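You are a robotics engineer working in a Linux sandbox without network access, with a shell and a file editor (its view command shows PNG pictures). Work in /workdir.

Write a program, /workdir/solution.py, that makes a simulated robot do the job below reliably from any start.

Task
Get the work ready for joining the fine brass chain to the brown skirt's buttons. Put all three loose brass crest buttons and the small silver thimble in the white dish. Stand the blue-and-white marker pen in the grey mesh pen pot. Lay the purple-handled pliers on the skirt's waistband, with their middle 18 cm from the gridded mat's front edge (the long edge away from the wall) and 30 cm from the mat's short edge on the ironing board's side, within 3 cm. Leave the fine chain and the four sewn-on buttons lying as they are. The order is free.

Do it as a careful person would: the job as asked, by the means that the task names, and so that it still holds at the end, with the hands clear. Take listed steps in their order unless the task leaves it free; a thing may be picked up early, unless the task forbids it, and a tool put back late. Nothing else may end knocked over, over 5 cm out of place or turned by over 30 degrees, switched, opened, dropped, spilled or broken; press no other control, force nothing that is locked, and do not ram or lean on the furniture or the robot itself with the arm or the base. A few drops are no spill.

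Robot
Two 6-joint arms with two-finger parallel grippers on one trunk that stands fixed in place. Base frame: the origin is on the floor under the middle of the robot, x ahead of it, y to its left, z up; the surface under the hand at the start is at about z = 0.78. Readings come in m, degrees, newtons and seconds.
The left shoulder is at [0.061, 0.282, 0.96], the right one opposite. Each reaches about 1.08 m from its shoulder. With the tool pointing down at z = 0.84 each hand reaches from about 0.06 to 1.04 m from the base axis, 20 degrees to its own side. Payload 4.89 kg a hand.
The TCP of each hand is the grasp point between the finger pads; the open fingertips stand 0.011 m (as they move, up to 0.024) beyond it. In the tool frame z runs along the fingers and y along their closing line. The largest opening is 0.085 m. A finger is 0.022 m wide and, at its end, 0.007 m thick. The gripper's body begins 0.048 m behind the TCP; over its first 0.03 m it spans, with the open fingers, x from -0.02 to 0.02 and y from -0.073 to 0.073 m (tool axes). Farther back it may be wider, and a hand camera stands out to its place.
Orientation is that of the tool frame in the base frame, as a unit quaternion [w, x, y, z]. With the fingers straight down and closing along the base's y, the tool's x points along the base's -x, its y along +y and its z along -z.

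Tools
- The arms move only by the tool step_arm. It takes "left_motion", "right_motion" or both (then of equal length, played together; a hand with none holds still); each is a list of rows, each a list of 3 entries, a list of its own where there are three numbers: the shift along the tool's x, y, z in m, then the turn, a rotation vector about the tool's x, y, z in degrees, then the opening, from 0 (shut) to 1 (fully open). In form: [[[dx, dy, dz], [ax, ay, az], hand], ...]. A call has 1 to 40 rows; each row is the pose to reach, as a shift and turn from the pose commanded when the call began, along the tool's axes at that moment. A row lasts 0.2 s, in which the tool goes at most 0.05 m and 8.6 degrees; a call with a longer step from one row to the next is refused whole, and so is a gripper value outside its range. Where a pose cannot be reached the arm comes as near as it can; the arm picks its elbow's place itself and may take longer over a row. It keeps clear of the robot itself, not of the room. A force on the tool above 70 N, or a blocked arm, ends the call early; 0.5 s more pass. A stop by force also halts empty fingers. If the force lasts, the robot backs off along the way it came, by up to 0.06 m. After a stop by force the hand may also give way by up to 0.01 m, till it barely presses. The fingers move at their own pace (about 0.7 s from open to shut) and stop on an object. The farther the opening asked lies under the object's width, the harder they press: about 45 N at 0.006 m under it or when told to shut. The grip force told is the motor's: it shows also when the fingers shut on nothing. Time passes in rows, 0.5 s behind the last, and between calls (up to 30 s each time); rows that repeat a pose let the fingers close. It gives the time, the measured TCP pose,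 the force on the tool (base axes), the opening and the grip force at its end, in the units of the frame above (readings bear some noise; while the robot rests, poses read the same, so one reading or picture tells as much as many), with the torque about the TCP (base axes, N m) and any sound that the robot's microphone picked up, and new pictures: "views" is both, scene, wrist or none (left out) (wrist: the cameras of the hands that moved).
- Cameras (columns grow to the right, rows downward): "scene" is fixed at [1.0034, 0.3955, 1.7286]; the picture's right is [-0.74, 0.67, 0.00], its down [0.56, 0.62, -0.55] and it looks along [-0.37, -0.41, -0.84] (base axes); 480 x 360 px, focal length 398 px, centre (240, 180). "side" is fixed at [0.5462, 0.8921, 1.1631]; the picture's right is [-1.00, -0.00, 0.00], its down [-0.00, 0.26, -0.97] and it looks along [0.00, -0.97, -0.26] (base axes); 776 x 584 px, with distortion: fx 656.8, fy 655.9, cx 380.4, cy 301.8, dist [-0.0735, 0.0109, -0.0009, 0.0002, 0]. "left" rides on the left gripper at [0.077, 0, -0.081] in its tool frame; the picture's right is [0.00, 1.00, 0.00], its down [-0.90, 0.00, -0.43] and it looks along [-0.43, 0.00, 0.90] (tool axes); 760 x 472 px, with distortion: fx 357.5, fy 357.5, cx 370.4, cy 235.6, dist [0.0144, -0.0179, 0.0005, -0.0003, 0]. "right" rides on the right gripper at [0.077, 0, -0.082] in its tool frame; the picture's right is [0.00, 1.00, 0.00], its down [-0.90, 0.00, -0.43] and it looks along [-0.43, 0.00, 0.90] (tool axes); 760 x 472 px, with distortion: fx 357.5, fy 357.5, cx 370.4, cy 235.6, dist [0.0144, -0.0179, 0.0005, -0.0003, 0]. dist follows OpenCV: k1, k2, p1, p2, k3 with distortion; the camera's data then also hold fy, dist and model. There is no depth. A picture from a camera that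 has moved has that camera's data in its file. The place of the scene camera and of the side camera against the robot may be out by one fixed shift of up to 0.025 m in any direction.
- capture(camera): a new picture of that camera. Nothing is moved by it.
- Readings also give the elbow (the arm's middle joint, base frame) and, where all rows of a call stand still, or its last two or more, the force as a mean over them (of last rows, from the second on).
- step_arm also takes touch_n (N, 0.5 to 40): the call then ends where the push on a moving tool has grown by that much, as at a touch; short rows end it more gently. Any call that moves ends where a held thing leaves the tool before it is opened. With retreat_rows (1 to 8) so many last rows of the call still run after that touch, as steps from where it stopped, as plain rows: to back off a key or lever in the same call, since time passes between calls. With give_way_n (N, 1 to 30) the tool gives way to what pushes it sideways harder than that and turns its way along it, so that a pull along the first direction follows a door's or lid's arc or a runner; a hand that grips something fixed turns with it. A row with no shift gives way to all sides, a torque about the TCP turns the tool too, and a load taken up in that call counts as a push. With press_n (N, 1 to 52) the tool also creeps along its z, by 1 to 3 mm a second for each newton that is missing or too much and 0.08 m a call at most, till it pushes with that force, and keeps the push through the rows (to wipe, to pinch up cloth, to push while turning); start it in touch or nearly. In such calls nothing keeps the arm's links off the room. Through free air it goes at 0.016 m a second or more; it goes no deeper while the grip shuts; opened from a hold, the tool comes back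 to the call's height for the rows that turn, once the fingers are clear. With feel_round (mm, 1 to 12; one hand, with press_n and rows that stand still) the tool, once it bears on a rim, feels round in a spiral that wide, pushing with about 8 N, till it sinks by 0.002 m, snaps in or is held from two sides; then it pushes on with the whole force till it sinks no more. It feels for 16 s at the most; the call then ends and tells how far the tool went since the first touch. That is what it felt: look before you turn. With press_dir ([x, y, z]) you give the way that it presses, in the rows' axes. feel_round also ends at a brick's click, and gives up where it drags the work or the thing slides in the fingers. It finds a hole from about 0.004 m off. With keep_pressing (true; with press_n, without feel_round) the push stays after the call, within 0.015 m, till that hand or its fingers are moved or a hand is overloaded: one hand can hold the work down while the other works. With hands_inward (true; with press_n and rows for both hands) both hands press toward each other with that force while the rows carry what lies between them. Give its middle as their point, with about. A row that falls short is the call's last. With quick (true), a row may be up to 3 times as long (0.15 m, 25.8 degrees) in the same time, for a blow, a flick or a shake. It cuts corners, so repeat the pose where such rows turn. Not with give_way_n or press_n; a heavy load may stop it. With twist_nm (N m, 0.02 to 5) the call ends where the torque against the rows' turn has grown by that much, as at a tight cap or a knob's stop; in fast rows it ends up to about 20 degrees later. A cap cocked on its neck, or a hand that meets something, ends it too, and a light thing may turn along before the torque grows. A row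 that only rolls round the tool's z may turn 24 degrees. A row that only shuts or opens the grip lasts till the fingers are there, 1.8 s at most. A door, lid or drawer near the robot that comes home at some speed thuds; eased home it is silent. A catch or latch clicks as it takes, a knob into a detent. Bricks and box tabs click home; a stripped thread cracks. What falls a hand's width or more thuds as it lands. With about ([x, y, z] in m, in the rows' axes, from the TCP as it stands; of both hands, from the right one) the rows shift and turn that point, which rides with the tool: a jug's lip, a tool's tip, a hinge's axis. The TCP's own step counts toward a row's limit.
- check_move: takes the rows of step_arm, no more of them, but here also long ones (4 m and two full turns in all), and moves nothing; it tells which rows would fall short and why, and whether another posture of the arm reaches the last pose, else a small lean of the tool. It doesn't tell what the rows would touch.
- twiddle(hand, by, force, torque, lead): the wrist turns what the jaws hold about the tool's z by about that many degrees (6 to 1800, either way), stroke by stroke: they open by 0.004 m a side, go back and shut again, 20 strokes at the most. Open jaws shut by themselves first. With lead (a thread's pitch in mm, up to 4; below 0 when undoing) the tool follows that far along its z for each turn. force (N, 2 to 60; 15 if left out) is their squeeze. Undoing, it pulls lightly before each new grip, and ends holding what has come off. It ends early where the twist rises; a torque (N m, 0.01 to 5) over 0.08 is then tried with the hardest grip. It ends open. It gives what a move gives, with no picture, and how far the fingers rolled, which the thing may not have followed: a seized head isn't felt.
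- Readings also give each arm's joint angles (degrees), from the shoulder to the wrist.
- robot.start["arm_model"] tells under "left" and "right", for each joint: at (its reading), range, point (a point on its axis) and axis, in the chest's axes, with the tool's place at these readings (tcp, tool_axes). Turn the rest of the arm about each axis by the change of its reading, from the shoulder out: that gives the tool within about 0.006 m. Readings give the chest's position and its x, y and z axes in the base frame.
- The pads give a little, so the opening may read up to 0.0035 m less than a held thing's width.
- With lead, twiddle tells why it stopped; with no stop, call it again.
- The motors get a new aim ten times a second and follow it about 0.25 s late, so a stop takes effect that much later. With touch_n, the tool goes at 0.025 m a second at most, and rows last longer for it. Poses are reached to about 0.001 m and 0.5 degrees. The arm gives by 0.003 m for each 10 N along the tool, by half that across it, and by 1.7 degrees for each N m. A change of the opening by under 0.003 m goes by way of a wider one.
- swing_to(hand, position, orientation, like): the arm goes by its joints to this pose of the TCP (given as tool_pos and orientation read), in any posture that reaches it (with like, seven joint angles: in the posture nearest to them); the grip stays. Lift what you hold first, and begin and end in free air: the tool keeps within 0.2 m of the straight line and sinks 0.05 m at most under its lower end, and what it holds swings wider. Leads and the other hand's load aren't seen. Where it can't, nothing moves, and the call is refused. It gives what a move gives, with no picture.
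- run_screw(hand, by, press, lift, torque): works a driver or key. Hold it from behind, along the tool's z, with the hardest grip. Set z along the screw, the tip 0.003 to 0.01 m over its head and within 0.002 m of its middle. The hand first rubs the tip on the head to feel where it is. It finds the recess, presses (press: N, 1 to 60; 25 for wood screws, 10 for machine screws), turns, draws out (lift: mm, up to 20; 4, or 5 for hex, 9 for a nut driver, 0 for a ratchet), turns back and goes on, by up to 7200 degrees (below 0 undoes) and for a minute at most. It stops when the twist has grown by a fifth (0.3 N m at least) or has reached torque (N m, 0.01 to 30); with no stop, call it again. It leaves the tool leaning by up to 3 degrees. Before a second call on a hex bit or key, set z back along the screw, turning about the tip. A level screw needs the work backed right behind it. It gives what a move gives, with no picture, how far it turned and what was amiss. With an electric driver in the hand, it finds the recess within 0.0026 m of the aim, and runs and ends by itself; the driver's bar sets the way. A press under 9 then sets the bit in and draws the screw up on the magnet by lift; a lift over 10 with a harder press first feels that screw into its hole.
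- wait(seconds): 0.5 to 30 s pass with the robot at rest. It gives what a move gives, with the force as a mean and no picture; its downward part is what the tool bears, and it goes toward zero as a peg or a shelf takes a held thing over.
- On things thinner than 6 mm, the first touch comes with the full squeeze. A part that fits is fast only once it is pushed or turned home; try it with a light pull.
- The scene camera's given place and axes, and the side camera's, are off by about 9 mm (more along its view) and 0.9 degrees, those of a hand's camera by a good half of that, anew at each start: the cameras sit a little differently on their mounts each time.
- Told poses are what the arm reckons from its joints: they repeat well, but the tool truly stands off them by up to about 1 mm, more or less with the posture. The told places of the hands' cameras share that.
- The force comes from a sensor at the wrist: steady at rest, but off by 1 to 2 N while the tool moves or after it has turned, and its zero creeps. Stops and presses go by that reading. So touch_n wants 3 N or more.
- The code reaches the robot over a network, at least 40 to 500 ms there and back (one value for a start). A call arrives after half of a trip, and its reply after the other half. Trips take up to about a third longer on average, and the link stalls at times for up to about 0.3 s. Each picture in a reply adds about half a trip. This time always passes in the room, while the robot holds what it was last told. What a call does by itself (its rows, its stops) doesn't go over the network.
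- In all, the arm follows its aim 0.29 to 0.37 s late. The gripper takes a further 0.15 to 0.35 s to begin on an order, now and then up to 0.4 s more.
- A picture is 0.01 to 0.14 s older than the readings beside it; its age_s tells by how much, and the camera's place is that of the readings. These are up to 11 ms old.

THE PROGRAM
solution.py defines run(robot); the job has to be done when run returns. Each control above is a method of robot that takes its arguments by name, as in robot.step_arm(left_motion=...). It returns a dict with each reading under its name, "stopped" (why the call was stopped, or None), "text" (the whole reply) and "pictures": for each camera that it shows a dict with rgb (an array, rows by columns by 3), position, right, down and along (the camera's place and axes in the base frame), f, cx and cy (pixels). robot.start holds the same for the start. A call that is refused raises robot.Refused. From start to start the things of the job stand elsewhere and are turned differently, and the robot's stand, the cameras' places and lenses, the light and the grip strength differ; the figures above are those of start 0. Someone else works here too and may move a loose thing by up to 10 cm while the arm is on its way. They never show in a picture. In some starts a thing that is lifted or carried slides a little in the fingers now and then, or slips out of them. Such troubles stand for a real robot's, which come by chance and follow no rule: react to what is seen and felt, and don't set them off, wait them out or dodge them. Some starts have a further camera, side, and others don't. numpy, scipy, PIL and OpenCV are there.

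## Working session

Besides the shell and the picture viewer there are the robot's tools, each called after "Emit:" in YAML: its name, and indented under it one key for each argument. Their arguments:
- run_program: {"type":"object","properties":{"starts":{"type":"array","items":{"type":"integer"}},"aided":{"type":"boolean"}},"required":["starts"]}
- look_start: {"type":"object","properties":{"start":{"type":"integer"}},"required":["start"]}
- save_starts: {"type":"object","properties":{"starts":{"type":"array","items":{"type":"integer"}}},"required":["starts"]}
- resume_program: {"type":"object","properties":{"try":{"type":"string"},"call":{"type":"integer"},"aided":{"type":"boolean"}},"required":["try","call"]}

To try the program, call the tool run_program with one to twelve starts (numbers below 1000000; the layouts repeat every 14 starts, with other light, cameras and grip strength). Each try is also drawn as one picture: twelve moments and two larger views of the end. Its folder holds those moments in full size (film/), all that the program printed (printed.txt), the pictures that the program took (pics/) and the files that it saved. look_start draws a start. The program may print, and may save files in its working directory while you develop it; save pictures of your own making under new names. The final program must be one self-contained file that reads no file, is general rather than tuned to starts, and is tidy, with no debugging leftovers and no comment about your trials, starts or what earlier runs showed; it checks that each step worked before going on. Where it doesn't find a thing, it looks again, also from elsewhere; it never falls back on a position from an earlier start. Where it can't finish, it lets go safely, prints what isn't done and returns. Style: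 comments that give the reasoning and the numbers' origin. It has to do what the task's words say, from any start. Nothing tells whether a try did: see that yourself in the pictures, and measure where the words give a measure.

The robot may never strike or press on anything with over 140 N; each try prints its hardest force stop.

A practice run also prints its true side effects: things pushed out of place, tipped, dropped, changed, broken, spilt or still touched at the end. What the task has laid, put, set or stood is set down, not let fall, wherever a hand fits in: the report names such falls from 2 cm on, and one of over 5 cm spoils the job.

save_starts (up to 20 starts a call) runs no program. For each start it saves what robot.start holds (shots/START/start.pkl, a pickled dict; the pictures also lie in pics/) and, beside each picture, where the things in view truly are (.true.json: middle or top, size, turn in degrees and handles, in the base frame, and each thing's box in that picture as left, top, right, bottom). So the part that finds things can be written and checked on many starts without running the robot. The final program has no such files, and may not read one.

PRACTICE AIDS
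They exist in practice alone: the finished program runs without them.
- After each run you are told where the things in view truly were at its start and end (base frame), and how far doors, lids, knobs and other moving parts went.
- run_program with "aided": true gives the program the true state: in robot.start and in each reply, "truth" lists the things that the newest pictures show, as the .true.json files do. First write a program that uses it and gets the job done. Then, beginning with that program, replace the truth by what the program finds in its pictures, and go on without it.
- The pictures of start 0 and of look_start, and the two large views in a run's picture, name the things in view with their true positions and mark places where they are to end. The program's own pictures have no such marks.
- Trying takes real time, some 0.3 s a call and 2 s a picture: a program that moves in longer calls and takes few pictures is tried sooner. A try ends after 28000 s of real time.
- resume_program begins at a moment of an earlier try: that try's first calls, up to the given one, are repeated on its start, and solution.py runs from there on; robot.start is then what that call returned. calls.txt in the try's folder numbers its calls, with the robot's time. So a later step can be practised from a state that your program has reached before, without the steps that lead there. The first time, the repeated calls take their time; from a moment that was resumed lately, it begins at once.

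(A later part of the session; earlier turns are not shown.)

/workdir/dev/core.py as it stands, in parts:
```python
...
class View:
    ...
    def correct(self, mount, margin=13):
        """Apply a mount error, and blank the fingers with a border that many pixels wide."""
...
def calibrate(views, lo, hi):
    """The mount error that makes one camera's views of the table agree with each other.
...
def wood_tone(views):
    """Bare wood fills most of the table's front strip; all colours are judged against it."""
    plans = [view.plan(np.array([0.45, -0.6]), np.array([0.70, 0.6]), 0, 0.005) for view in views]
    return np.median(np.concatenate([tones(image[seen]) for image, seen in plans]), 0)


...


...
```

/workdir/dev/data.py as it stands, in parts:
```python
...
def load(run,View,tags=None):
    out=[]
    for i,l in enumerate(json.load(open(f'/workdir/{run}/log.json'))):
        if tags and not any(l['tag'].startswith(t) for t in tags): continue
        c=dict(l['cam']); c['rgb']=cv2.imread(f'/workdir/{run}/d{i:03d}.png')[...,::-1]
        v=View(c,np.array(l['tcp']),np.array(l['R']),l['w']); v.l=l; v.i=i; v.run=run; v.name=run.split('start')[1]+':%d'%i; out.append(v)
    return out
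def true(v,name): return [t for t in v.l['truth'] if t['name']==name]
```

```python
                    [(0.003, 0, 0.008, (-0.28, 0.4), (0.015, 0.10)),
                     (0.003, 0.014, 0.020, (-1.5, 0.5), (-0.125, 0.2))]),
    # A cone that mirrors its surroundings, so it may be anything from grey to the wood's colour.
    "thimble": Round(0.001, 0.44,
                     [(0.022, 0.0047, "all"), (0.001, 0.0088, "near"), (0.006, 0.008, "sides"),
                      (0.011, 0.0074, "sides"), (0.016, 0.0066, "sides")],
                     [(0.011, 0, 0.005, (-0.54, 0.08), (-0.065, 0.012))]),
    "dish": Round(0.002, 0.5, [(0.0195, 0.0497, "all")],
                  [(0.016, 0.034, 0.045, (-0.62, -0.2), (-0.12, 0.03))]),
    "pot": Round(0.002, 0.45,
                 [(0.097, 0.040, "all"), (0.097, 0.037, "all"), (0.003, 0.0405, "near"),
                  (0.030, 0.040, "sides"), (0.065, 0.040, "sides")],
                 [(0.097, 0.035, 0.040, (-0.72, -0.12), (-0.12, 0.03))]),
}


def edge_field(image):
    """Edge directions as vectors of doubled angle: about 1 long for a clear edge, less for grain."""
    smooth = cv2.GaussianBlur(tones(image), (0, 0), 0.8) * np.float32([1, 2, 1])
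    gx, gy = np.gradient(smooth, axis=(0, 1))
    power = (gx * gx + gy * gy).sum(-1) + 0.04 ** 2
    return (gx * gx - gy * gy).sum(-1) / power, (2 * gx * gy).sum(-1) / power


def outline_fit(view, rings, lo, hi, res):
    """For every place: how well the edges follow an outline there, and how much of it is seen."""
    pad = int(max(radius for _, radius, _ in rings) / res) + 3
    x, y = grid(lo, hi, res)
    away = np.arctan2(y - view.pos[1], x - view.pos[0])
    fields, fit, seen, whole = {}, 0, 0, 0
    for height in {height for height, _, _ in rings}:
        image, free = view.plan(lo - pad * res, hi + pad * res, height, res)
        fields[height] = np.float32(np.dstack([*edge_field(image), free]) * free[..., None])
    for angle in range(0, 360, 15):
        facing = np.cos(away - np.radians(angle))
        shown = {"all": np.float32(1), "near": np.float32(facing < 0.3),
                 "sides": np.float32(abs(facing) < 0.27)}
        for height, radius, part in rings:
            down, across = -pad - radius * heading(angle) / res
            field = cv2.warpAffine(fields[height], np.array([[1, 0, across], [0, 1, down]]),
                                   x.shape[::-1])
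            fit = fit + shown[part] * (field[..., :2] @ np.float32(heading(2 * angle)))
            seen, whole = seen + shown[part] * field[..., 2], whole + shown[part]
    return fit / whole, seen / whole


def band_holds(views, xy, band):
    height, inner, outer, warm, green = band
    res = outer / 12
    colour, seen = mosaic(views, *window(xy, outer), height, res)
    x, y = grid(*window((0, 0), outer), res)
    inside = seen & (np.hypot(x, y) >= inner) & (np.hypot(x, y) <= outer)
    if not inside.any():
        return False
    mean = colour[inside].mean(0)
    return warm[0] < mean[0] < warm[1] and green[0] < mean[1] < green[1]


def find_round(views, kind, lo, hi):
    """The places between lo and hi where a round thing of that kind shows, best first."""
    fit, seen = np.sum([outline_fit(view, kind.rings, lo, hi, kind.res) for view in views], 0)
    score = np.float32(fit / np.maximum(seen, 1))
    size = 2 * int(0.012 / kind.res) + 1        # no two of them are nearer than 12 mm
    peak = (score > kind.least) & (score == cv2.dilate(score, np.ones((size, size))))
    spots = []
    for i, j in np.argwhere(peak[1:-1, 1:-1]) + 1:
        cell = [i + vertex(*score[i - 1:i + 2, j]), j + vertex(*score[i, j - 1:j + 2])]
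        xy = lo + kind.res * np.array(cell)
        if all(band_holds(views, xy, band) for band in kind.bands):
            spots.append(Spot(xy, 0.0, score[i, j]))
    return sorted(spots, key=lambda spot: -spot.score)


# ---------------------------------------------------------------- finding flat things

def strip(start, end, *offsets):
    """Points on lines along a thing's axis; the arguments are in mm."""
    return np.array([(x, y) for x in range(start, end + 1, 2) for y in offsets]) / 1000


def handles(offset, end=0):
    """Points offset mm outside the middle lines of the pliers' handles, from the pivot back."""
    x = np.arange(-76, end + 1, 2)
    y = np.interp(x, [-77, -65, -50, -40, -30, -20, -10, 0],
                  [21.5, 22.7, 21, 18.5, 14.5, 9.5, 6.5, 11]) + offset
    return np.r_[np.c_[x, y], np.c_[x, -y]] / 1000


def paints(colour):
    """How far each place has the marker's blue and white, the handles' purple, a metal's grey."""
    warm, green, _ = np.moveaxis(colour, -1, 0)
    return {"blue": ramp(warm, -0.75, -1.25),
            "white": ramp(warm, -0.15, -0.35) * ramp(warm, -0.95, -0.7) * ramp(green, -0.25, -0.15),
            "purple": ramp(green, -0.20, -0.33) * ramp(warm, -0.25, -0.40),
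            "grey": ramp(warm, -0.04, -0.24)}


# parts: (paint, points, weight); a weight below 0 marks where that paint must not be.
Flat = namedtuple("Flat", "height least parts")
FLAT = {
    # 135 mm long, x from its middle toward the 48 mm cap; the other end is blue for 8 mm.
    "marker": Flat(0.009, 0.6, [
        ("blue", strip(22, 66, -7, -3, 3, 7), 0.5),
        ("blue", np.r_[strip(22, 66, -15, 15), strip(72, 78, -6, 0, 6), strip(8, 16, -4, 4)], -0.7),
        ("white", strip(-56, 14, -6, -2, 2, 6), 0.35), ("white", strip(-56, 14, -13, 13), -0.15),
        ("blue", strip(-66, -62, -4, 0, 4), 0.15), ("blue", strip(-56, 6, -4, 4), -0.3)]),
    # x from the pivot toward the nose; a spring holds the handles at this spread.
    "pliers": Flat(0.005, 0.55, [("purple", np.r_[handles(-1), handles(1)], 1.0),
                                 ("purple", np.r_[handles(8), handles(-8, -24)], -1.0)]),
    # On its side the thimble is a grey patch of 22 by 15 mm with bare wood all round.
    "tipped thimble": Flat(0.007, 0.5, [
        ("grey", strip(-8, 8, -5, -2, 2, 5), 1.0),
        ("grey", np.r_[strip(-14, 14, -14, 14), strip(16, 18, -8, 0, 8),
                       strip(-18, -16, -8, 0, 8)], -1.5)]),
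}


def best_fit(views, kind, lo, hi, res, yaws):
    pad = int(0.085 / res)                      # no part lies farther from a thing's origin
    colour, seen = mosaic(views, lo - pad * res, hi + pad * res, kind.height, res)
    maps = {paint: np.float32(share * seen) for paint, share in paints(colour).items()}
    fits = []
    for yaw in yaws:
        stencils = {paint: np.zeros((2 * pad + 1,) * 2, np.float32) for paint, _, _ in kind.parts}
        for paint, points, weight in kind.parts:
            cells = np.round(points @ [heading(yaw), heading(yaw + 90)] / res) + pad
            np.add.at(stencils[paint], tuple(np.int32(cells).T), weight / len(points))
        score = sum(cv2.matchTemplate(maps[paint], stencil, cv2.TM_CCORR)
                    for paint, stencil in stencils.items())
        cell = np.unravel_index(score.argmax(), score.shape)
        fits.append(Spot(lo + res * np.array(cell), wrap(yaw), score[cell]))
    return max(fits, key=lambda spot: spot.score)


def find_flat(views, kind, lo, hi):
    """The best fit of a flat thing between lo and hi, as a list of one or none."""
    rough = best_fit(views, kind, lo, hi, 0.002, range(0, 360, 6))
    spot = best_fit(views, kind, *window(rough.xy, 0.008), 0.001, rough.yaw + np.arange(-6, 7))
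    return [spot] if spot.score > kind.least else []


def find(views, name, lo, hi):
    if name in ROUND:
        return find_round(views, ROUND[name], lo, hi)
    return find_flat(views, FLAT[name], lo, hi)


def find_pliers_place(views):
    """Where the pliers' middle belongs, with the mat's yaw; None unless both edges show.

    An edge is a straight run of wood beside the mat's navy border. The wall is ahead of the
    robot and the ironing board on its right, so the two edges face -x and -y.
    """
    lo, hi, res = np.array([0.55, -0.85]), np.array([1.15, 0.45]), 0.002
    colour, seen = mosaic(views, lo, hi, MAT_THICK, res)
    wood = ramp(colour[..., 0], -0.35, -0.15) * seen
    navy = ramp(colour[..., 0], -0.35, -0.55) * ramp(colour[..., 2], -0.1, -0.4) * seen
    cells = np.stack(grid(lo, hi, res), -1)

    def edge(yaw, axis):
        """The length, offset and yaw of the longest edge across that direction."""
        step = np.roll(wood, 2, axis) * np.roll(navy, -2, axis)
        bins = np.int32(np.round((cells @ heading(yaw) + 2) / res))
        votes = np.convolve(np.bincount(bins.ravel(), step.ravel()), np.ones(3) / 3, "same")
        return votes.max() * res, votes.argmax() * res - 2, yaw

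    front_length, front, yaw = max(edge(yaw, 0) for yaw in np.arange(-20, 20.1, 0.25))
    side_length, side, _ = edge(yaw + 90, 1)
    if front_length < 0.25 or side_length < 0.07:
        return None
    xy = (front + FROM_FRONT) * heading(yaw) + (side + FROM_SIDE) * heading(yaw + 90)
    return Spot(xy, yaw, side_length)


# ---------------------------------------------------------------- one hand

# What a hand holds: where it was gripped, the least opening that still means "held", and
# points on its underside (tool frame).
Load = namedtuple("Load", "pose width points")


class Hand:
    def __init__(self, robot, side):
        self.robot, self.side, self.state = robot, side, robot.start
        self.mirror = 1 if side == "left" else -1
        self.opening = MAX_OPEN                 # as asked for; sent along with every row
        self.turned = 0.0                       # keeps the yaw continuous beyond 180 degrees
        self.load = None
        self.mount = self.wood = None

    @property
    def axes(self):
        w, x, y, z = self.state[self.side + "_orientation"]
        return Rotation.from_quat([x, y, z, w]).as_matrix()

    @property
    def pose(self):
        _, across, along = self.axes.T
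        yaw = self.turned + wrap(np.degrees(np.arctan2(-across[0], across[1])) - self.turned)
        lean = np.degrees(np.arctan2(-along[:2] @ heading(yaw), -along[2]))
        return Pose(np.array(self.state[self.side + "_tool_pos"]), yaw, lean)

    @property
    def width(self):
        return self.state[self.side + "_grip_width"]

    @property
    def dropped(self):
        return self.load is not None and self.width < self.load.width

    def rows(self, poses):
        pos, back = self.pose.pos, self.axes.T
        return [[(back @ (pose.pos - pos)).tolist(),
                 Rotation.from_matrix(back @ tool_axes(pose.yaw, pose.lean))
                 .as_rotvec(degrees=True).tolist(), self.opening / MAX_OPEN] for pose in poses]

    def step(self, rows, **options):
        """Run rows and say why they stopped. After a call that broke off, read the arm anew."""
        try:
            self.state = self.robot.step_arm(**{self.side + "_motion": rows}, **options)
            return self.state["stopped"] or ""
        except self.robot.Refused:
            self.state = self.robot.wait(seconds=0.5)
            return "refused"

    def move(self, goal, speed=0.045, touch=None):
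        """Go straight to a pose, by at most speed per row; False if something stopped the hand.

        Free moves start and end softly, which makes their middle 1.5 times as fast as their mean.
        """
        for _ in range(4):
            start = self.pose
            turn = np.hypot(goal.yaw - start.yaw, goal.lean - start.lean)
            count = int(1.5 * max(np.linalg.norm(goal.pos - start.pos) / speed, turn / 8)) + 1
            shares = np.arange(1, count + 1)[:40] / count
            if not touch:
                shares = shares ** 2 * (3 - 2 * shares)
            stopped = self.step(self.rows([blend(start, goal, share) for share in shares]),
                                **({"touch_n": touch} if touch else {}))
            self.turned = blend(start, goal, shares[-1] / 2).yaw
            self.turned = self.pose.yaw
            again = stopped == "refused" or ("left the tool" in stopped and self.load is None)
            if not again and (stopped or count <= 40):
                return not stopped
        return False

    def reaches(self, *poses):
        """Whether the arm, as it is bent now, can pass through these poses."""
        legs = zip((self.pose, *poses), poses)
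        rows = self.rows([blend(a, b, share) for a, b in legs for share in (0.25, 0.5, 0.75, 1)])
        try:
            reply = self.robot.check_move(**{self.side + "_motion": rows})
        except self.robot.Refused:
            return False
        return "every row is in reach" in reply["text"]

    def route(self, goal, posts):
        """Up, across and down, 8 mm clear of the posts.

        A load goes as low as it can, so that it comes to no harm if it slips. An empty hand
        crosses the table above a pot with the marker in it, wherever that may stand by now.
        """
        start, points = self.pose, hand_points(self.opening)
        level = max(start.pos[2], goal.pos[2])
        if self.load is not None:
            points = np.r_[hand_points(self.width), self.load.points]
        elif np.linalg.norm((goal.pos - start.pos)[:2]) > 0.06:
            level = max(level, TABLE + 0.18)
        for z in level + np.arange(0, 0.25, 0.01):
            up, over = raised(start, z - start.pos[2]), raised(goal, z - goal.pos[2])
            if all(clearance(blend(up, over, share), points, posts) > 0.008
                   for share in np.linspace(0, 1, 25)):
                break
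        return [pose for pose, skip in ((up, start), (over, goal))
                if abs(pose.pos[2] - skip.pos[2]) > 0.002] + [goal]

    def travel(self, goal, posts):
        """Go to a pose round the posts; False if the hand didn't get there with its load."""
        for pose in self.route(goal, posts):
            if not self.move(pose, 0.045 if self.load is None else 0.025) or self.dropped:
                return False
        return np.linalg.norm(self.pose.pos - goal.pos) < 0.006

    def grip(self, opening):
        self.opening = opening
        self.step([[[0, 0, 0], [0, 0, 0], opening / MAX_OPEN]])

    def take(self, pose, back_off, squeezes, widths, underside):
        """Grip at a pose whose fingertips are on the table; True if the thing comes up too.

        The fingers feel for the surface and back off from it, then close through the squeezes.
        The opening must end between the widths. underside is in the base frame.
        """
        self.move(raised(pose, 0.012))
        self.move(raised(pose, -0.008), 0.003, touch=4)
        # Cloth on the mat is the highest that anything lies on; above that a finger is on a thing.
        if self.pose.pos[2] < pose.pos[2] + 0.009:
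            self.move(raised(self.pose, back_off))
            opening = self.opening
            for squeeze in squeezes:
                self.grip(squeeze)
            if widths[0] < self.width < widths[1]:
                self.load = Load(self.pose, widths[0], (underside - self.pose.pos) @ self.axes)
                if self.move(raised(self.pose, 0.012), 0.008) and not self.dropped:
                    return True
            self.load = None
            self.grip(opening)
        self.move(raised(self.pose, 0.03))
        return False

    def set_down(self, pose, retreat=0.05):
        """Lower the load to a pose, or until it touches, and let go; False if it left early."""
        self.move(raised(pose, 0.012), 0.015)
        if not self.dropped:
            self.move(pose, 0.003, touch=3)
        if self.dropped:
            return False
        self.release(retreat)
        return True

    def release(self, retreat, gap=0.007):
        """Open by the gap, wait 1.2 s for the late gripper, and draw back along the fingers."""
        start = self.pose
        away = start._replace(pos=start.pos - retreat * self.axes[:, 2])
        self.opening, self.load = min(self.width + gap, MAX_OPEN), None
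        shares = [0] * 6 + [0.05, 0.15, 0.35, 0.6, 0.85, 1]
        if self.step(self.rows([blend(start, away, share) for share in shares])):
            self.grip(self.opening)
            self.move(away, 0.02)

    def look(self):
        picture = self.robot.capture(camera=self.side)["pictures"][self.side]
        view = View(picture, self.pose.pos, self.axes, self.width)
        if self.mount is not None:
            view.correct(self.mount)
            view.wood = self.wood
        return view

    def look_down(self, xy, height, yaw, posts):
        """A picture with xy nearly under the camera; at arm's length the hand leans out to it."""
        if self.load is None:
            self.opening = MAX_OPEN
        poses = [pose_at(xy + ahead * heading(yaw), height, yaw, lean)
                 for ahead, lean in ((0.03, 0), (-0.02, -12))]
        self.travel(next((pose for pose in poses if self.reaches(pose)), poses[-1]), posts)
        return self.look()

    def survey(self, posts):
        """Overlapping views of this hand's half of the table; the first ones calibrate it.

        They differ in height, yaw and lean, so that each part of the mount's error shows.
        """
        views = []
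        if self.load is None:
            self.opening = MAX_OPEN
        for x, y, height, yaw, lean in ((0.60, 0.52, 0.32, 0, 0), (0.50, 0.42, 0.28, 0, 0),
                                        (0.50, 0.10, 0.28, 0, 0), (0.66, 0.20, 0.22, 70, 12),
                                        (0.66, 0.36, 0.22, -70, -10), (0.78, 0.46, 0.24, 0, 0),
                                        (0.76, 0.22, 0.22, 0, 0)):
            self.travel(pose_at((x, self.mirror * y), height, self.mirror * yaw, lean), posts)
            views.append(self.look())
        if self.mount is None:
            self.mount = calibrate(views, np.array([0.40, -0.75]), np.array([1.0, 0.75]))
            self.wood = wood_tone(views)
            for view in views:
                view.wood = self.wood
        return views

    def park(self, posts):
        """Beside the trunk, off the table and out of the other arm's way."""
        self.opening = MAX_OPEN
        self.travel(pose_at((0.33, self.mirror * 0.55), 0.37, 0), posts)


# ---------------------------------------------------------------- the job

# A button is only 2.5 mm thick at its rim. Level fingertips ride up on so thin an edge, but the
# low corners of slightly leaning fingers bite it, if they meet it close to its middle line.
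BUTTON_LEAN, LOW_CORNER = 10, np.array([-0.011, 0, 0.024])
# Each new try turns the hand to other facets of the rim and varies how far the corners reach
# past the middle line.
BUTTON_YAWS = (0, -34, 34, -56, 56, -11, 79, -79, 11)
BUTTON_BITES = (0.0007, 0.0007, 0.0012, 0.0002, 0.0007, 0.0017, -0.0002)
DISH_FLOOR, DISH_SPOT = 0.004, 0.016    # four spots this far out fit its flat floor, 23 mm apart
CARRY = 0.030                           # underside of a load: 1 cm over the dish's rim
PLIERS_NECK, PLIERS_MIDDLE = 0.009, 0.023       # behind the pivot
# The marker is gripped 20 mm from one end by a hand that leans 30 degrees away from the other.
# Leaning 48 degrees the other way then hangs it 12 degrees off upright, the camera clear of the pot.
MARKER_HALF, MARKER_HOLD, MARKER_LEAN, POT_LEAN = 0.0675, 0.047, 30, -48
POT_RIM = 0.098
HALVES = {"left": (np.array([0.39, -0.25]), np.array([0.97, 0.70])),
          "right": (np.array([0.39, -0.70]), np.array([0.97, 0.28]))}


class Job:
    def __init__(self, robot):
        self.left, self.right = Hand(robot, "left"), Hand(robot, "right")
        # The dish, the pot and whatever is not yet where it belongs.
        self.seen = {name: [] for name in ("dish", "pot", "pliers", "marker", "button", "thimble")}
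        self.pliers_place = None
        self.in_dish = []                       # buttons, from the dish's middle
        self.thimble_spot = None                # likewise, where the thimble was let go
        self.thimble_tipped = self.pot_filled = self.aim_trued = False

    # ------------------------------------------------------------ what is where

    def posts(self, but=None):
        """All known things but one as upright cylinders (x, y, radius, height)."""
        shapes = {"dish": [(0, 0.051, 0.021)] + [(0, 0.03, 0.027)] * (self.thimble_spot is not None),
                  "pot": [(0, 0.055, 0.142) if self.pot_filled else (0, 0.042, POT_RIM)],
                  "button": [(0, 0.0105, 0.008)], "thimble": [(0, 0.012, 0.024)],
                  "marker": [(x, 0.011, 0.022) for x in np.linspace(-0.058, 0.058, 11)],
                  "pliers": [(0.022, 0.011, 0.01), (0, 0.014, 0.01), (-0.025, 0.018, 0.01),
                             (-0.055, 0.028, 0.01)]}
        return [(*(spot.xy + along * heading(spot.yaw)), radius, height)
                for name, spots in self.seen.items() for spot in spots if spot is not but
                for along, radius, height in shapes[name]]

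    def belongs(self, name, spot):
        """Whether a thing seen there is already where the task wants it."""
        if name in ("button", "thimble"):
            return any(np.linalg.norm(spot.xy - dish.xy) < 0.045 for dish in self.seen["dish"])
        if name == "pliers" and self.pliers_place is not None:
            middle = spot.xy - PLIERS_MIDDLE * heading(spot.yaw)
            return np.linalg.norm(middle - self.pliers_place.xy) < 0.018    # the task allows 0.03
        return False

    def note(self, name, views, lo, hi):
        """Replace what is known of a kind of thing between lo and hi by what the views show."""
        def outside(spot):
            return (spot.xy < lo).any() or (spot.xy > hi).any()

        def on_its_own(spot):
            return all(np.hypot(x - spot.xy[0], y - spot.xy[1]) > radius
                       for x, y, radius, _ in self.posts())

        kept, self.seen[name] = list(filter(outside, self.seen[name])), []
        found = [spot for spot in find(views, name, lo, hi) if not self.belongs(name, spot)]
        if name == "thimble":                   # bits of bigger things can look much like it
            found = list(filter(on_its_own, found))
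            self.thimble_tipped = not found
            found = found or list(filter(on_its_own, find(views, "tipped thimble", lo, hi)))
        self.seen[name] = (found + kept)[:BUTTONS if name == "button" else 1]

    def search_near(self, hand, name, xy):
        """Look from three sides at all places where a thing pushed or dropped at xy may be."""
        views = [hand.look_down(xy, 0.21, yaw, self.posts()) for yaw in (-70, 0, 70)]
        self.note(name, views, *window(xy, 0.15))

    def search_all(self, hand, name):
        self.note(name, hand.survey(self.posts()), *HALVES[hand.side])

    def confirm(self, hand, name, view):
        """The dish or the pot as a view shows it; if it has left, search for it and give None."""
        known = self.seen[name][0]
        found = find([view], name, *window(known.xy, 0.04))
        if found:
            self.seen[name] = found[:1]
            return found[0]
        self.search_near(hand, name, known.xy)
        if not self.seen[name]:
            self.search_all(hand, name)
        return None

    def survey(self):
        self.left.park([])
        views = {"right": self.right.survey([])}
        self.right.park([])
        views["left"] = self.left.survey([])
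        both = views["left"] + views["right"]
        self.pliers_place = find_pliers_place(both)
        for name, side in (("dish", "left"), ("pot", "right"), ("pliers", "right"),
                           ("marker", "right"), ("button", "left"), ("thimble", "left")):
            self.note(name, views[side], *HALVES[side])

    # ------------------------------------------------------------ taking things

    def approach(self, hand, name, spot, grips, opening, above):
        """Go above the best of the grips and look; gives it and where the thing now is, or None.

        grips come in the order of preference; 5 mm of room for the open hand is enough.
        """
        points, others = hand_points(opening), self.posts(but=spot)
        rooms = [min(clearance(grip, points, others), 0.005) for grip in grips]
        ranked = sorted(zip(rooms, grips), key=lambda pair: -round(pair[0], 3))
        grip = next((grip for room, grip in ranked if room > -0.001
                     and hand.reaches(*hand.route(raised(grip, above), others), grip)), None)
        hand.opening = opening
        if grip is None or not hand.travel(raised(grip, above), others):
            self.search_near(hand, name, spot.xy)
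            return None
        kind = "tipped thimble" if name == "thimble" and self.thimble_tipped else name
        found = find([hand.look()], kind, *window(spot.xy, 0.016))
        self.seen[name] = found[:1] + [other for other in self.seen[name] if other is not spot]
        if not found:
            self.search_near(hand, name, spot.xy)
            return None
        turned = abs(wrap(found[0].yaw - spot.yaw)) > 10 and name in FLAT
        if turned or np.linalg.norm(found[0].xy - spot.xy) > 0.007:
            return None                         # the grip was chosen for another place
        return grip, found[0]

    def true_aim(self, hand, spot):
        """Take the last of the camera's error out where it matters: just above a button.

        An error turns with the hand and the button doesn't, so three yaws tell them apart.
        """
        self.aim_trued = True
        start, terms, places = hand.pose, [], []
        for turn in (-65, 65, 0):
            pose = pose_at(spot.xy, CARRY, start.yaw + turn, BUTTON_LEAN, LOW_CORNER)
            if not hand.reaches(pose) or not hand.travel(pose, self.posts()):
                return
            view = hand.look()
            found = find([view], "button", *window(spot.xy, 0.008))
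            if not found:
                return
            terms.append(np.c_[np.eye(2), heading(pose.yaw), heading(pose.yaw + 90)])
            places.append(found[0].xy)
        terms, places = np.concatenate(terms), np.concatenate(places)
        answer = np.linalg.lstsq(terms, places, rcond=None)[0]
        if abs(terms @ answer - places).max() < 0.0007:
            hand.mount[:3] -= np.append(terms[-2:, 2:] @ answer[2:], 0) @ view.told_axes

    def take_button(self, hand, spot, failures):
        def grip_at(xy, yaw):
            bite = BUTTON_BITES[failures % len(BUTTON_BITES)]
            return pose_at(xy + bite * heading(yaw), 0, yaw, BUTTON_LEAN, LOW_CORNER)

        liked = BUTTON_YAWS[failures % len(BUTTON_YAWS)]
        yaws = sorted(np.arange(-15, 16) * 11.25, key=lambda yaw: abs(yaw - liked))
        for _ in range(2):
            ready = self.approach(hand, "button", spot, [grip_at(spot.xy, yaw) for yaw in yaws],
                                  0.034, CARRY)
            if not ready:
                return False
            grip, spot = ready
            if self.aim_trued:
                break
            self.true_aim(hand, spot)
        # Closing in stages lets the pads meet the rim slowly; 5 mm under its 21 mm gives 25 N.
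        return hand.take(grip_at(spot.xy, grip.yaw), 0.0011, (0.0255, 0.022, 0.016),
                         (0.0192, 0.024), np.array([[*spot.xy, TABLE + MAT_THICK]]))

    def take_thimble(self, hand, spot, failures):
        def grip_at(xy, yaw):
            return pose_at(xy, tip_reach(0.04), yaw)

        if self.thimble_tipped:                 # across it, with the fingertips under its middle
            yaws, back_off = [wrap(spot.yaw + turn) for turn in (0, 180, 90, 270)], 0.003
            yaws = sorted(yaws[:2], key=abs) + yaws[2:]
        else:                                   # high enough to pass over buttons in the dish
            liked, back_off = BUTTON_YAWS[failures % len(BUTTON_YAWS)], 0.009
            yaws = sorted(range(-90, 91, 15), key=lambda yaw: abs(yaw - liked))
        ready = self.approach(hand, "thimble", spot, [grip_at(spot.xy, yaw) for yaw in yaws],
                              0.04, 0.035)
        if not ready:
            return False
        grip, spot = ready
        return hand.take(grip_at(spot.xy, grip.yaw), back_off, (0.025, 0.010), (0.012, 0.025),
                         np.array([[*spot.xy, TABLE]]))

    def take_pliers(self, hand, spot, failures):
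        """By the neck, where the guards are 25 mm wide and the weight is about in balance."""
        def grip_at(spot, yaw):
            return pose_at(spot.xy - PLIERS_NECK * heading(spot.yaw), tip_reach(opening), yaw)

        opening = 0.038 if failures % 2 else 0.045
        grips = [grip_at(spot, spot.yaw + turn) for turn in (0, -180, 180)]
        ready = self.approach(hand, "pliers", spot, grips, opening, 0.045)
        if not ready:
            return False
        grip, seen = ready
        outline = np.r_[handles(3), strip(0, 32, 0)] @ [heading(seen.yaw), heading(seen.yaw + 90)]
        # The fingertips reach up to 2.5 mm farther as they close.
        return hand.take(grip_at(seen, grip.yaw + wrap(seen.yaw - spot.yaw)), 0.0025, (0.018,),
                         (0.0205, 0.032), np.c_[seen.xy + outline, np.full(len(outline), TABLE)])

    def take_marker(self, hand, spot, failures):
        """Near its cap if there is room, else near its other end; yaw points to the held end."""
        def grip_at(xy, yaw):
            # The pads hold it 17 mm beyond the TCP; their low corners touch 8 mm under that.
            return pose_at(xy + MARKER_HOLD * heading(yaw), 0.010, yaw, MARKER_LEAN, (0, 0, 0.017))

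        grips = [grip_at(spot.xy, spot.yaw + turn) for turn in (0, -360, 360, -180, 180)
                 if abs(spot.yaw + turn) < 220]
        ready = self.approach(hand, "marker", spot, grips, 0.032 if failures % 2 else 0.04, 0.04)
        if not ready:
            return False
        grip, seen = ready
        yaw = grip.yaw + wrap(seen.yaw - spot.yaw)
        line = seen.xy + np.outer(np.linspace(-MARKER_HALF, MARKER_HALF, 15), heading(yaw))
        return hand.take(grip_at(seen.xy, yaw), 0.0028, (0.0,), (0.012, 0.026),
                         np.c_[line, np.full(len(line), TABLE)])

    # ------------------------------------------------------------ putting things

    def free_spot(self):
        """The direction of a spot on the dish's floor with no button on it, or the roomiest."""
        def room(angle):
            return min([0.021] + [np.linalg.norm(DISH_SPOT * heading(angle) - button)
                                  for button in self.in_dish])

        return max((90, -90, 0, 180, 45, -45, 135, -135), key=room)

    def put_in_dish(self, hand, name):
        """A button is let go 5 mm over the floor: a finger that pressed on the slope would tip
        the light dish. The hand looks outward, which keeps its fingers over the dish's middle."""
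        angle = self.free_spot()
        spot = DISH_SPOT * heading(angle)
        yaw, lean, gap = (np.clip(angle, -90, 90), BUTTON_LEAN, 0.005) if name == "button" \
            else (wrap(angle * 2) / 2, 0, 0.001)
        for _ in range(3):
            if not self.seen["dish"] or not hand.travel(
                    pose_at(self.seen["dish"][0].xy + spot, CARRY, yaw, lean, hand.load.points[0]),
                    self.posts()):
                return False
            before = self.seen["dish"][0]
            dish = self.confirm(hand, "dish", hand.look())
            if dish and np.linalg.norm(dish.xy - before.xy) < 0.008:
                break
        else:
            return False
        if not hand.set_down(pose_at(dish.xy + spot, DISH_FLOOR + gap, yaw, lean,
                                     hand.load.points[0])):
            return False
        if name == "button":
            self.look_in_dish(hand)
        else:
            self.thimble_spot = spot
        return True

    def put_pliers(self, hand, _):
        """Lay them along the waistband, nose to its near end, which keeps the handles off the
        sewn buttons. They travel over the mat's bare front strip, never over the chain."""
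        place = self.pliers_place
        ahead, along = heading(place.yaw), heading(place.yaw + 90)
        nose = hand.axes @ (hand.load.points[-1] * [1, 1, 0])
        yaw = place.yaw + (-90 if nose[:2] @ heading(hand.pose.yaw) > 0 else 90)
        # 6 mm of the 30 that are allowed go toward the band's middle, to have more of them on it.
        end = place.xy + (0.006 - PLIERS_MIDDLE + PLIERS_NECK) * along
        turning = end - 0.11 * ahead
        entry = turning + ((hand.pose.pos[:2] - turning) @ along) * along
        grip = hand.load.pose.pos[2] - TABLE
        stops = [pose_at(end, grip + 0.022, yaw)]
        if np.linalg.norm(hand.pose.pos[:2] - end) > 0.08:
            stops[:0] = [pose_at(entry, grip + 0.016, hand.pose.yaw),
                         pose_at(turning, grip + 0.022, yaw)]
        # The band lies 7 mm high; the fingertips stay just off it, so they can't ruck the cloth.
        return (all(hand.travel(stop, self.posts()) for stop in stops)
                and hand.set_down(pose_at(end, tip_reach(hand.width) + 0.008, yaw)))

    def put_marker(self, hand, _):
        foot = hand.load.points[0] + [0, 0, 0.009] @ tool_axes(*hand.load.pose[1:])
        for _ in range(3):
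            if not self.seen["pot"] or hand.dropped:
                return False
            xy = self.seen["pot"][0].xy
            # The hand that leans back must not crowd its own shoulder, so try yaws to the side.
            for yaw in (0, 30, -30, 60, -60, 90, -90, 120, -120):
                watch = pose_at(xy + 0.055 * heading(yaw), 0.22, yaw)
                hang = pose_at(xy, POT_RIM + 0.025, yaw, POT_LEAN, foot)
                if hand.reaches(*hand.route(watch, self.posts()), hang, raised(hang, -0.13)):
                    break
            else:
                return False
            if not hand.travel(watch, self.posts()):
                return False
            pot = self.confirm(hand, "pot", hand.look())
            if not pot or not hand.move(pose_at(pot.xy, POT_RIM + 0.025, yaw, POT_LEAN, foot), 0.025):
                continue
            # Down by touch all the way: the foot must meet the pot's floor, not its rim.
            hand.move(pose_at(pot.xy, -0.008, yaw, POT_LEAN, foot), 0.005, touch=3)
            if (hand.pose.pos + hand.axes @ foot)[2] < TABLE + 0.03:
                self.pot_filled = True
                hand.release(0.08, gap=0.025)
                return True
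            if not hand.dropped:
                hand.move(raised(hand.pose, 0.06), 0.02)
        return False

    def put_back(self, hand):
        """Let go safely: a thing still in the hand is set down where it was taken."""
        if hand.load is not None and not hand.dropped:
            hand.travel(raised(hand.load.pose, 0.03), self.posts())
            hand.set_down(hand.load.pose)
        hand.load = None

    # ------------------------------------------------------------ checking

    def look_in_dish(self, hand):
        """Count the buttons in the dish; gives the view, or None if the dish is gone."""
        for _ in range(2):
            if not self.seen["dish"]:
                break
            view = hand.look_down(self.seen["dish"][0].xy, 0.11, np.clip(hand.pose.yaw, -90, 90),
                                  self.posts())
            dish = self.confirm(hand, "dish", view)
            if dish:
                self.in_dish = [spot.xy - dish.xy
                                for spot in find([view], "button", *window(dish.xy, 0.045))
                                if self.belongs("button", spot)]
                return view
        return None

    def buttons_done(self, hand):
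        return self.look_in_dish(hand) is not None and len(self.in_dish) >= BUTTONS

    def thimble_done(self, hand):
        """However it lies, it is the only thing in the dish that is neither smooth nor brass."""
        view = self.look_in_dish(hand)
        if view is None:
            return False
        res, area = 0.001, window(self.seen["dish"][0].xy, 0.04)
        colour, seen = mosaic([view], *area, 0.010, res)
        x, y = grid(*window((0, 0), 0.04), res)
        bare = seen & (np.hypot(x, y) < 0.036)
        for button in self.in_dish:
            bare &= np.hypot(x - button[0], y - button[1]) > 0.0135
        rough = np.hypot(*edge_field(view.plan(*area, 0.010, res)[0])) > 0.6
        metal = np.float32(bare & rough & (colour[..., 1] < 0.015))
        return cv2.boxFilter(metal, -1, (19, 19)).max() > 0.25

    def pliers_done(self, hand):
        view = hand.look_down(self.pliers_place.xy, 0.18, 0, self.posts())
        found = find([view], "pliers", *window(self.pliers_place.xy, 0.1))
        return bool(found) and self.belongs("pliers", found[0])

    def marker_done(self, hand):
        """Seen from above there is blue in the pot's mouth, and no marker lying beside it."""
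        for yaw in (0, 60):
            if not self.seen["pot"]:
                break
            view = hand.look_down(self.seen["pot"][0].xy + 0.03 * heading(yaw), 0.27, yaw,
                                  self.posts())
            pot = self.confirm(hand, "pot", view)
            if pot:
                colour, seen = mosaic([view], *window(pot.xy, 0.05), POT_RIM, 0.001)
                blue = (paints(colour)["blue"] * seen > 0.6).sum()      # mm2; its end has 300
                if blue > 60 and not find([view], "marker", *window(pot.xy, 0.12)):
                    return True
        return False

    # ------------------------------------------------------------ the steps

    def carry_out(self, hand, name, take, put, done, tries):
        """Take and put things of one kind until a look shows the step done."""
        failures = searches = 0
        for _ in range(tries):
            if not self.seen[name]:
                if done(hand):
                    return True
                if searches == 2:
                    return False
                searches += 1
                self.search_all(hand, name)
            elif take(hand, self.seen[name][0], failures):
                failures, self.seen[name] = 0, self.seen[name][1:]
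                if not put(hand, name):
                    self.put_back(hand)
                    self.search_near(hand, name, hand.pose.pos[:2])
            else:
                failures += 1
                if failures % 5 == 0:           # give the others their turn
                    self.seen[name] = self.seen[name][1:] + self.seen[name][:1]
        return not self.seen[name] and done(hand)

    def has_goal(self, hand, goal):
        """Whether the place that a step needs is known, after a second survey if need be."""
        if goal == "mat":
            self.pliers_place = self.pliers_place or find_pliers_place(hand.survey(self.posts()))
            return self.pliers_place is not None
        if not self.seen[goal]:
            self.search_all(hand, goal)
        return bool(self.seen[goal])

    def run(self, undone):
        """The thimble follows the flat buttons and the marker follows the pliers, so that
        nothing tall is in a hand's way. Each step is checked once more after all the others."""
        steps = [(self.left, "button", "dish", self.take_button, self.put_in_dish,
                  self.buttons_done, 30),
                 (self.left, "thimble", "dish", self.take_thimble, self.put_in_dish,
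                  self.thimble_done, 10),
                 (self.right, "pliers", "mat", self.take_pliers, self.put_pliers,
                  self.pliers_done, 10),
                 (self.right, "marker", "pot", self.take_marker, self.put_marker,
                  self.marker_done, 10)]
        self.survey()
        working = self.left
        for hand, name, goal, *actions in steps + steps[::-1]:
            if hand is not working:
                working.park(self.posts())
                working = hand
            undone.add(name)
            if self.has_goal(hand, goal) and self.carry_out(hand, name, *actions):
                undone.discard(name)
        working.park(self.posts())


STEPS = {"button": "all three loose buttons in the dish", "thimble": "the thimble in the dish",
         "pliers": "the pliers on the waistband", "marker": "the marker in the pen pot"}


def run(robot):
    job, undone = Job(robot), set(STEPS)
    try:
        job.run(undone)
    except robot.Refused as refusal:
        print("The robot refused to go on:", refusal)
        for hand in (job.left, job.right):
            try:
                job.put_back(hand)
                hand.park(job.posts())
            except robot.Refused:
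                print(f"The {hand.side} hand could not be cleared.")
    for name in sorted(undone):
        print("Not done, or not seen to be done:", STEPS[name])
    if not undone:
        print("All done and checked.")
```

```text
New file created successfully at /workdir/dev/core.py
```

```bash
cd /workdir; cat > dev/t_core.py <<'EOF'
import sys,time; sys.path[:0]=['dev','.']
from core import *; from data import *
B='spare crest button'; NAME=dict(button=B,thimble='thimble',dish='white dish',pot='pen pot',marker='fabric marker')
CAL={}
class R: start={}
for r in RUNS:
    V=load(r,View); t0=time.time(); W={}
    for side,vs in (('left',V[:5]),('right',V[5:10])):
        CAL[r,side]=calibrate(vs,np.array([.4,-.75]),np.array([1.,.75])),wood_tone(vs)
    for v in V: v.correct(CAL[r,v.l['side']][0]); v.wood=CAL[r,v.l['side']][1]
    t1=time.time(); o=[]
    for name,side in (("dish", "left"), ("pot", "right"), ("button", "left"), ("thimble", "left")):
        vs=V[:5] if side=='left' else V[5:10]; T=np.array(list({tuple(t['centre'][:2]) for v in vs for t in true(v,NAME[name])}))
        o.append(' '.join('%.2f(%.1f)'%(s.score,e*1000) if (e:=np.linalg.norm(T-s.xy,axis=1).min())<.01 else 'F%.2f@%.2f,%.2f'%(s.score,*s.xy) for s in find(vs,name,*HALVES[side]))+' |')
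    p=find_pliers_place(V[:10]); b0=np.array(min(t['centre'] for v in V[:5] for t in true(v,B)))-[.765,.21,0]
    print('%-3s'%r.split('start')[1],*o,np.round((p.xy-b0[:2]-[.91,-.307])*1000),round(t1-t0),round(time.time()-t1))
pickle.dump(CAL,open('dev/cal2.pkl','wb'))
EOF
python dev/t_core.py
```

```text
1   0.91(1.2) | 0.74(0.5) F0.61@0.48,0.13 | 0.60(0.4) 0.59(0.6) 0.56(0.4) | 0.52(1.1) | [-2. -1.] 7 9
6   0.94(1.8) | 0.72(1.8) F0.68@0.49,0.11 F0.45@0.76,-0.59 | 0.61(1.1) 0.60(0.9) 0.57(1.2) | 0.52(1.0) | [-0.  1.] 6 9
2   0.92(0.8) | 0.70(1.4) F0.65@0.76,-0.62 | 0.56(1.0) 0.54(0.8) 0.53(1.2) | 0.58(0.8) | [-0.  1.] 6 10
3   0.89(1.3) | 0.77(1.1) | 0.62(1.2) 0.61(1.4) 0.57(1.4) | 0.60(1.9) | [-0.  1.] 7 8
4   0.96(1.3) | 0.72(2.5) F0.58@0.76,-0.63 F0.50@0.57,0.21 | 0.61(1.0) 0.60(1.0) 0.58(1.5) | 0.53(0.3) | [-0. -1.] 6 9
5   0.94(1.7) | 0.75(0.2) F0.60@0.49,0.03 | 0.66(0.0) 0.64(0.2) 0.56(0.2) | 0.53(0.8) | [-0.  1.] 7 9
7   0.94(0.9) | 0.76(0.3) F0.59@0.72,-0.63 | 0.59(2.2) 0.57(2.1) 0.53(2.5) | 0.59(1.4) | [0. 1.] 7 9
8   0.94(1.9) F0.79@0.50,-0.16 | 0.77(0.4) F0.48@0.59,0.11 F0.46@0.76,-0.59 | 0.65(1.0) 0.62(0.9) 0.60(1.1) | 0.58(0.7) | [-0.  1.] 7 10
9   0.92(1.2) | 0.76(0.8) F0.67@0.76,-0.63 | 0.59(1.2) 0.57(1.0) 0.54(1.5) | 0.63(1.0) | [-1.  1.] 7 10
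10  0.95(1.9) | 0.75(1.7) F0.65@0.72,-0.63 F0.60@0.50,0.07 | 0.61(0.1) 0.61(0.2) 0.60(0.2) | 0.48(1.0) | [-1.  1.] 7 11
11  0.95(2.2) | 0.72(1.6) F0.59@0.51,0.03 | 0.61(1.0) 0.61(0.7) 0.57(1.1) |  | [0. 1.] 6 10
12  0.95(2.1) | 0.68(2.4) F0.63@0.55,0.05 | 0.62(0.1) 0.59(0.3) 0.59(0.2) | 0.56(0.3) | [-2.  3.] 7 8
13  0.94(1.6) | 0.73(1.2) F0.57@0.56,0.09 | 0.63(0.9) 0.62(0.8) 0.57(0.8) | 0.56(1.2) | [-0.  1.] 7 11
14  0.93(1.2) | 0.78(1.0) F0.64@0.76,-0.63 F0.53@0.55,0.18 | 0.64(2.1) 0.62(2.2) 0.56(2.6) | 0.56(1.1) | [-0.  1.] 7 11
```

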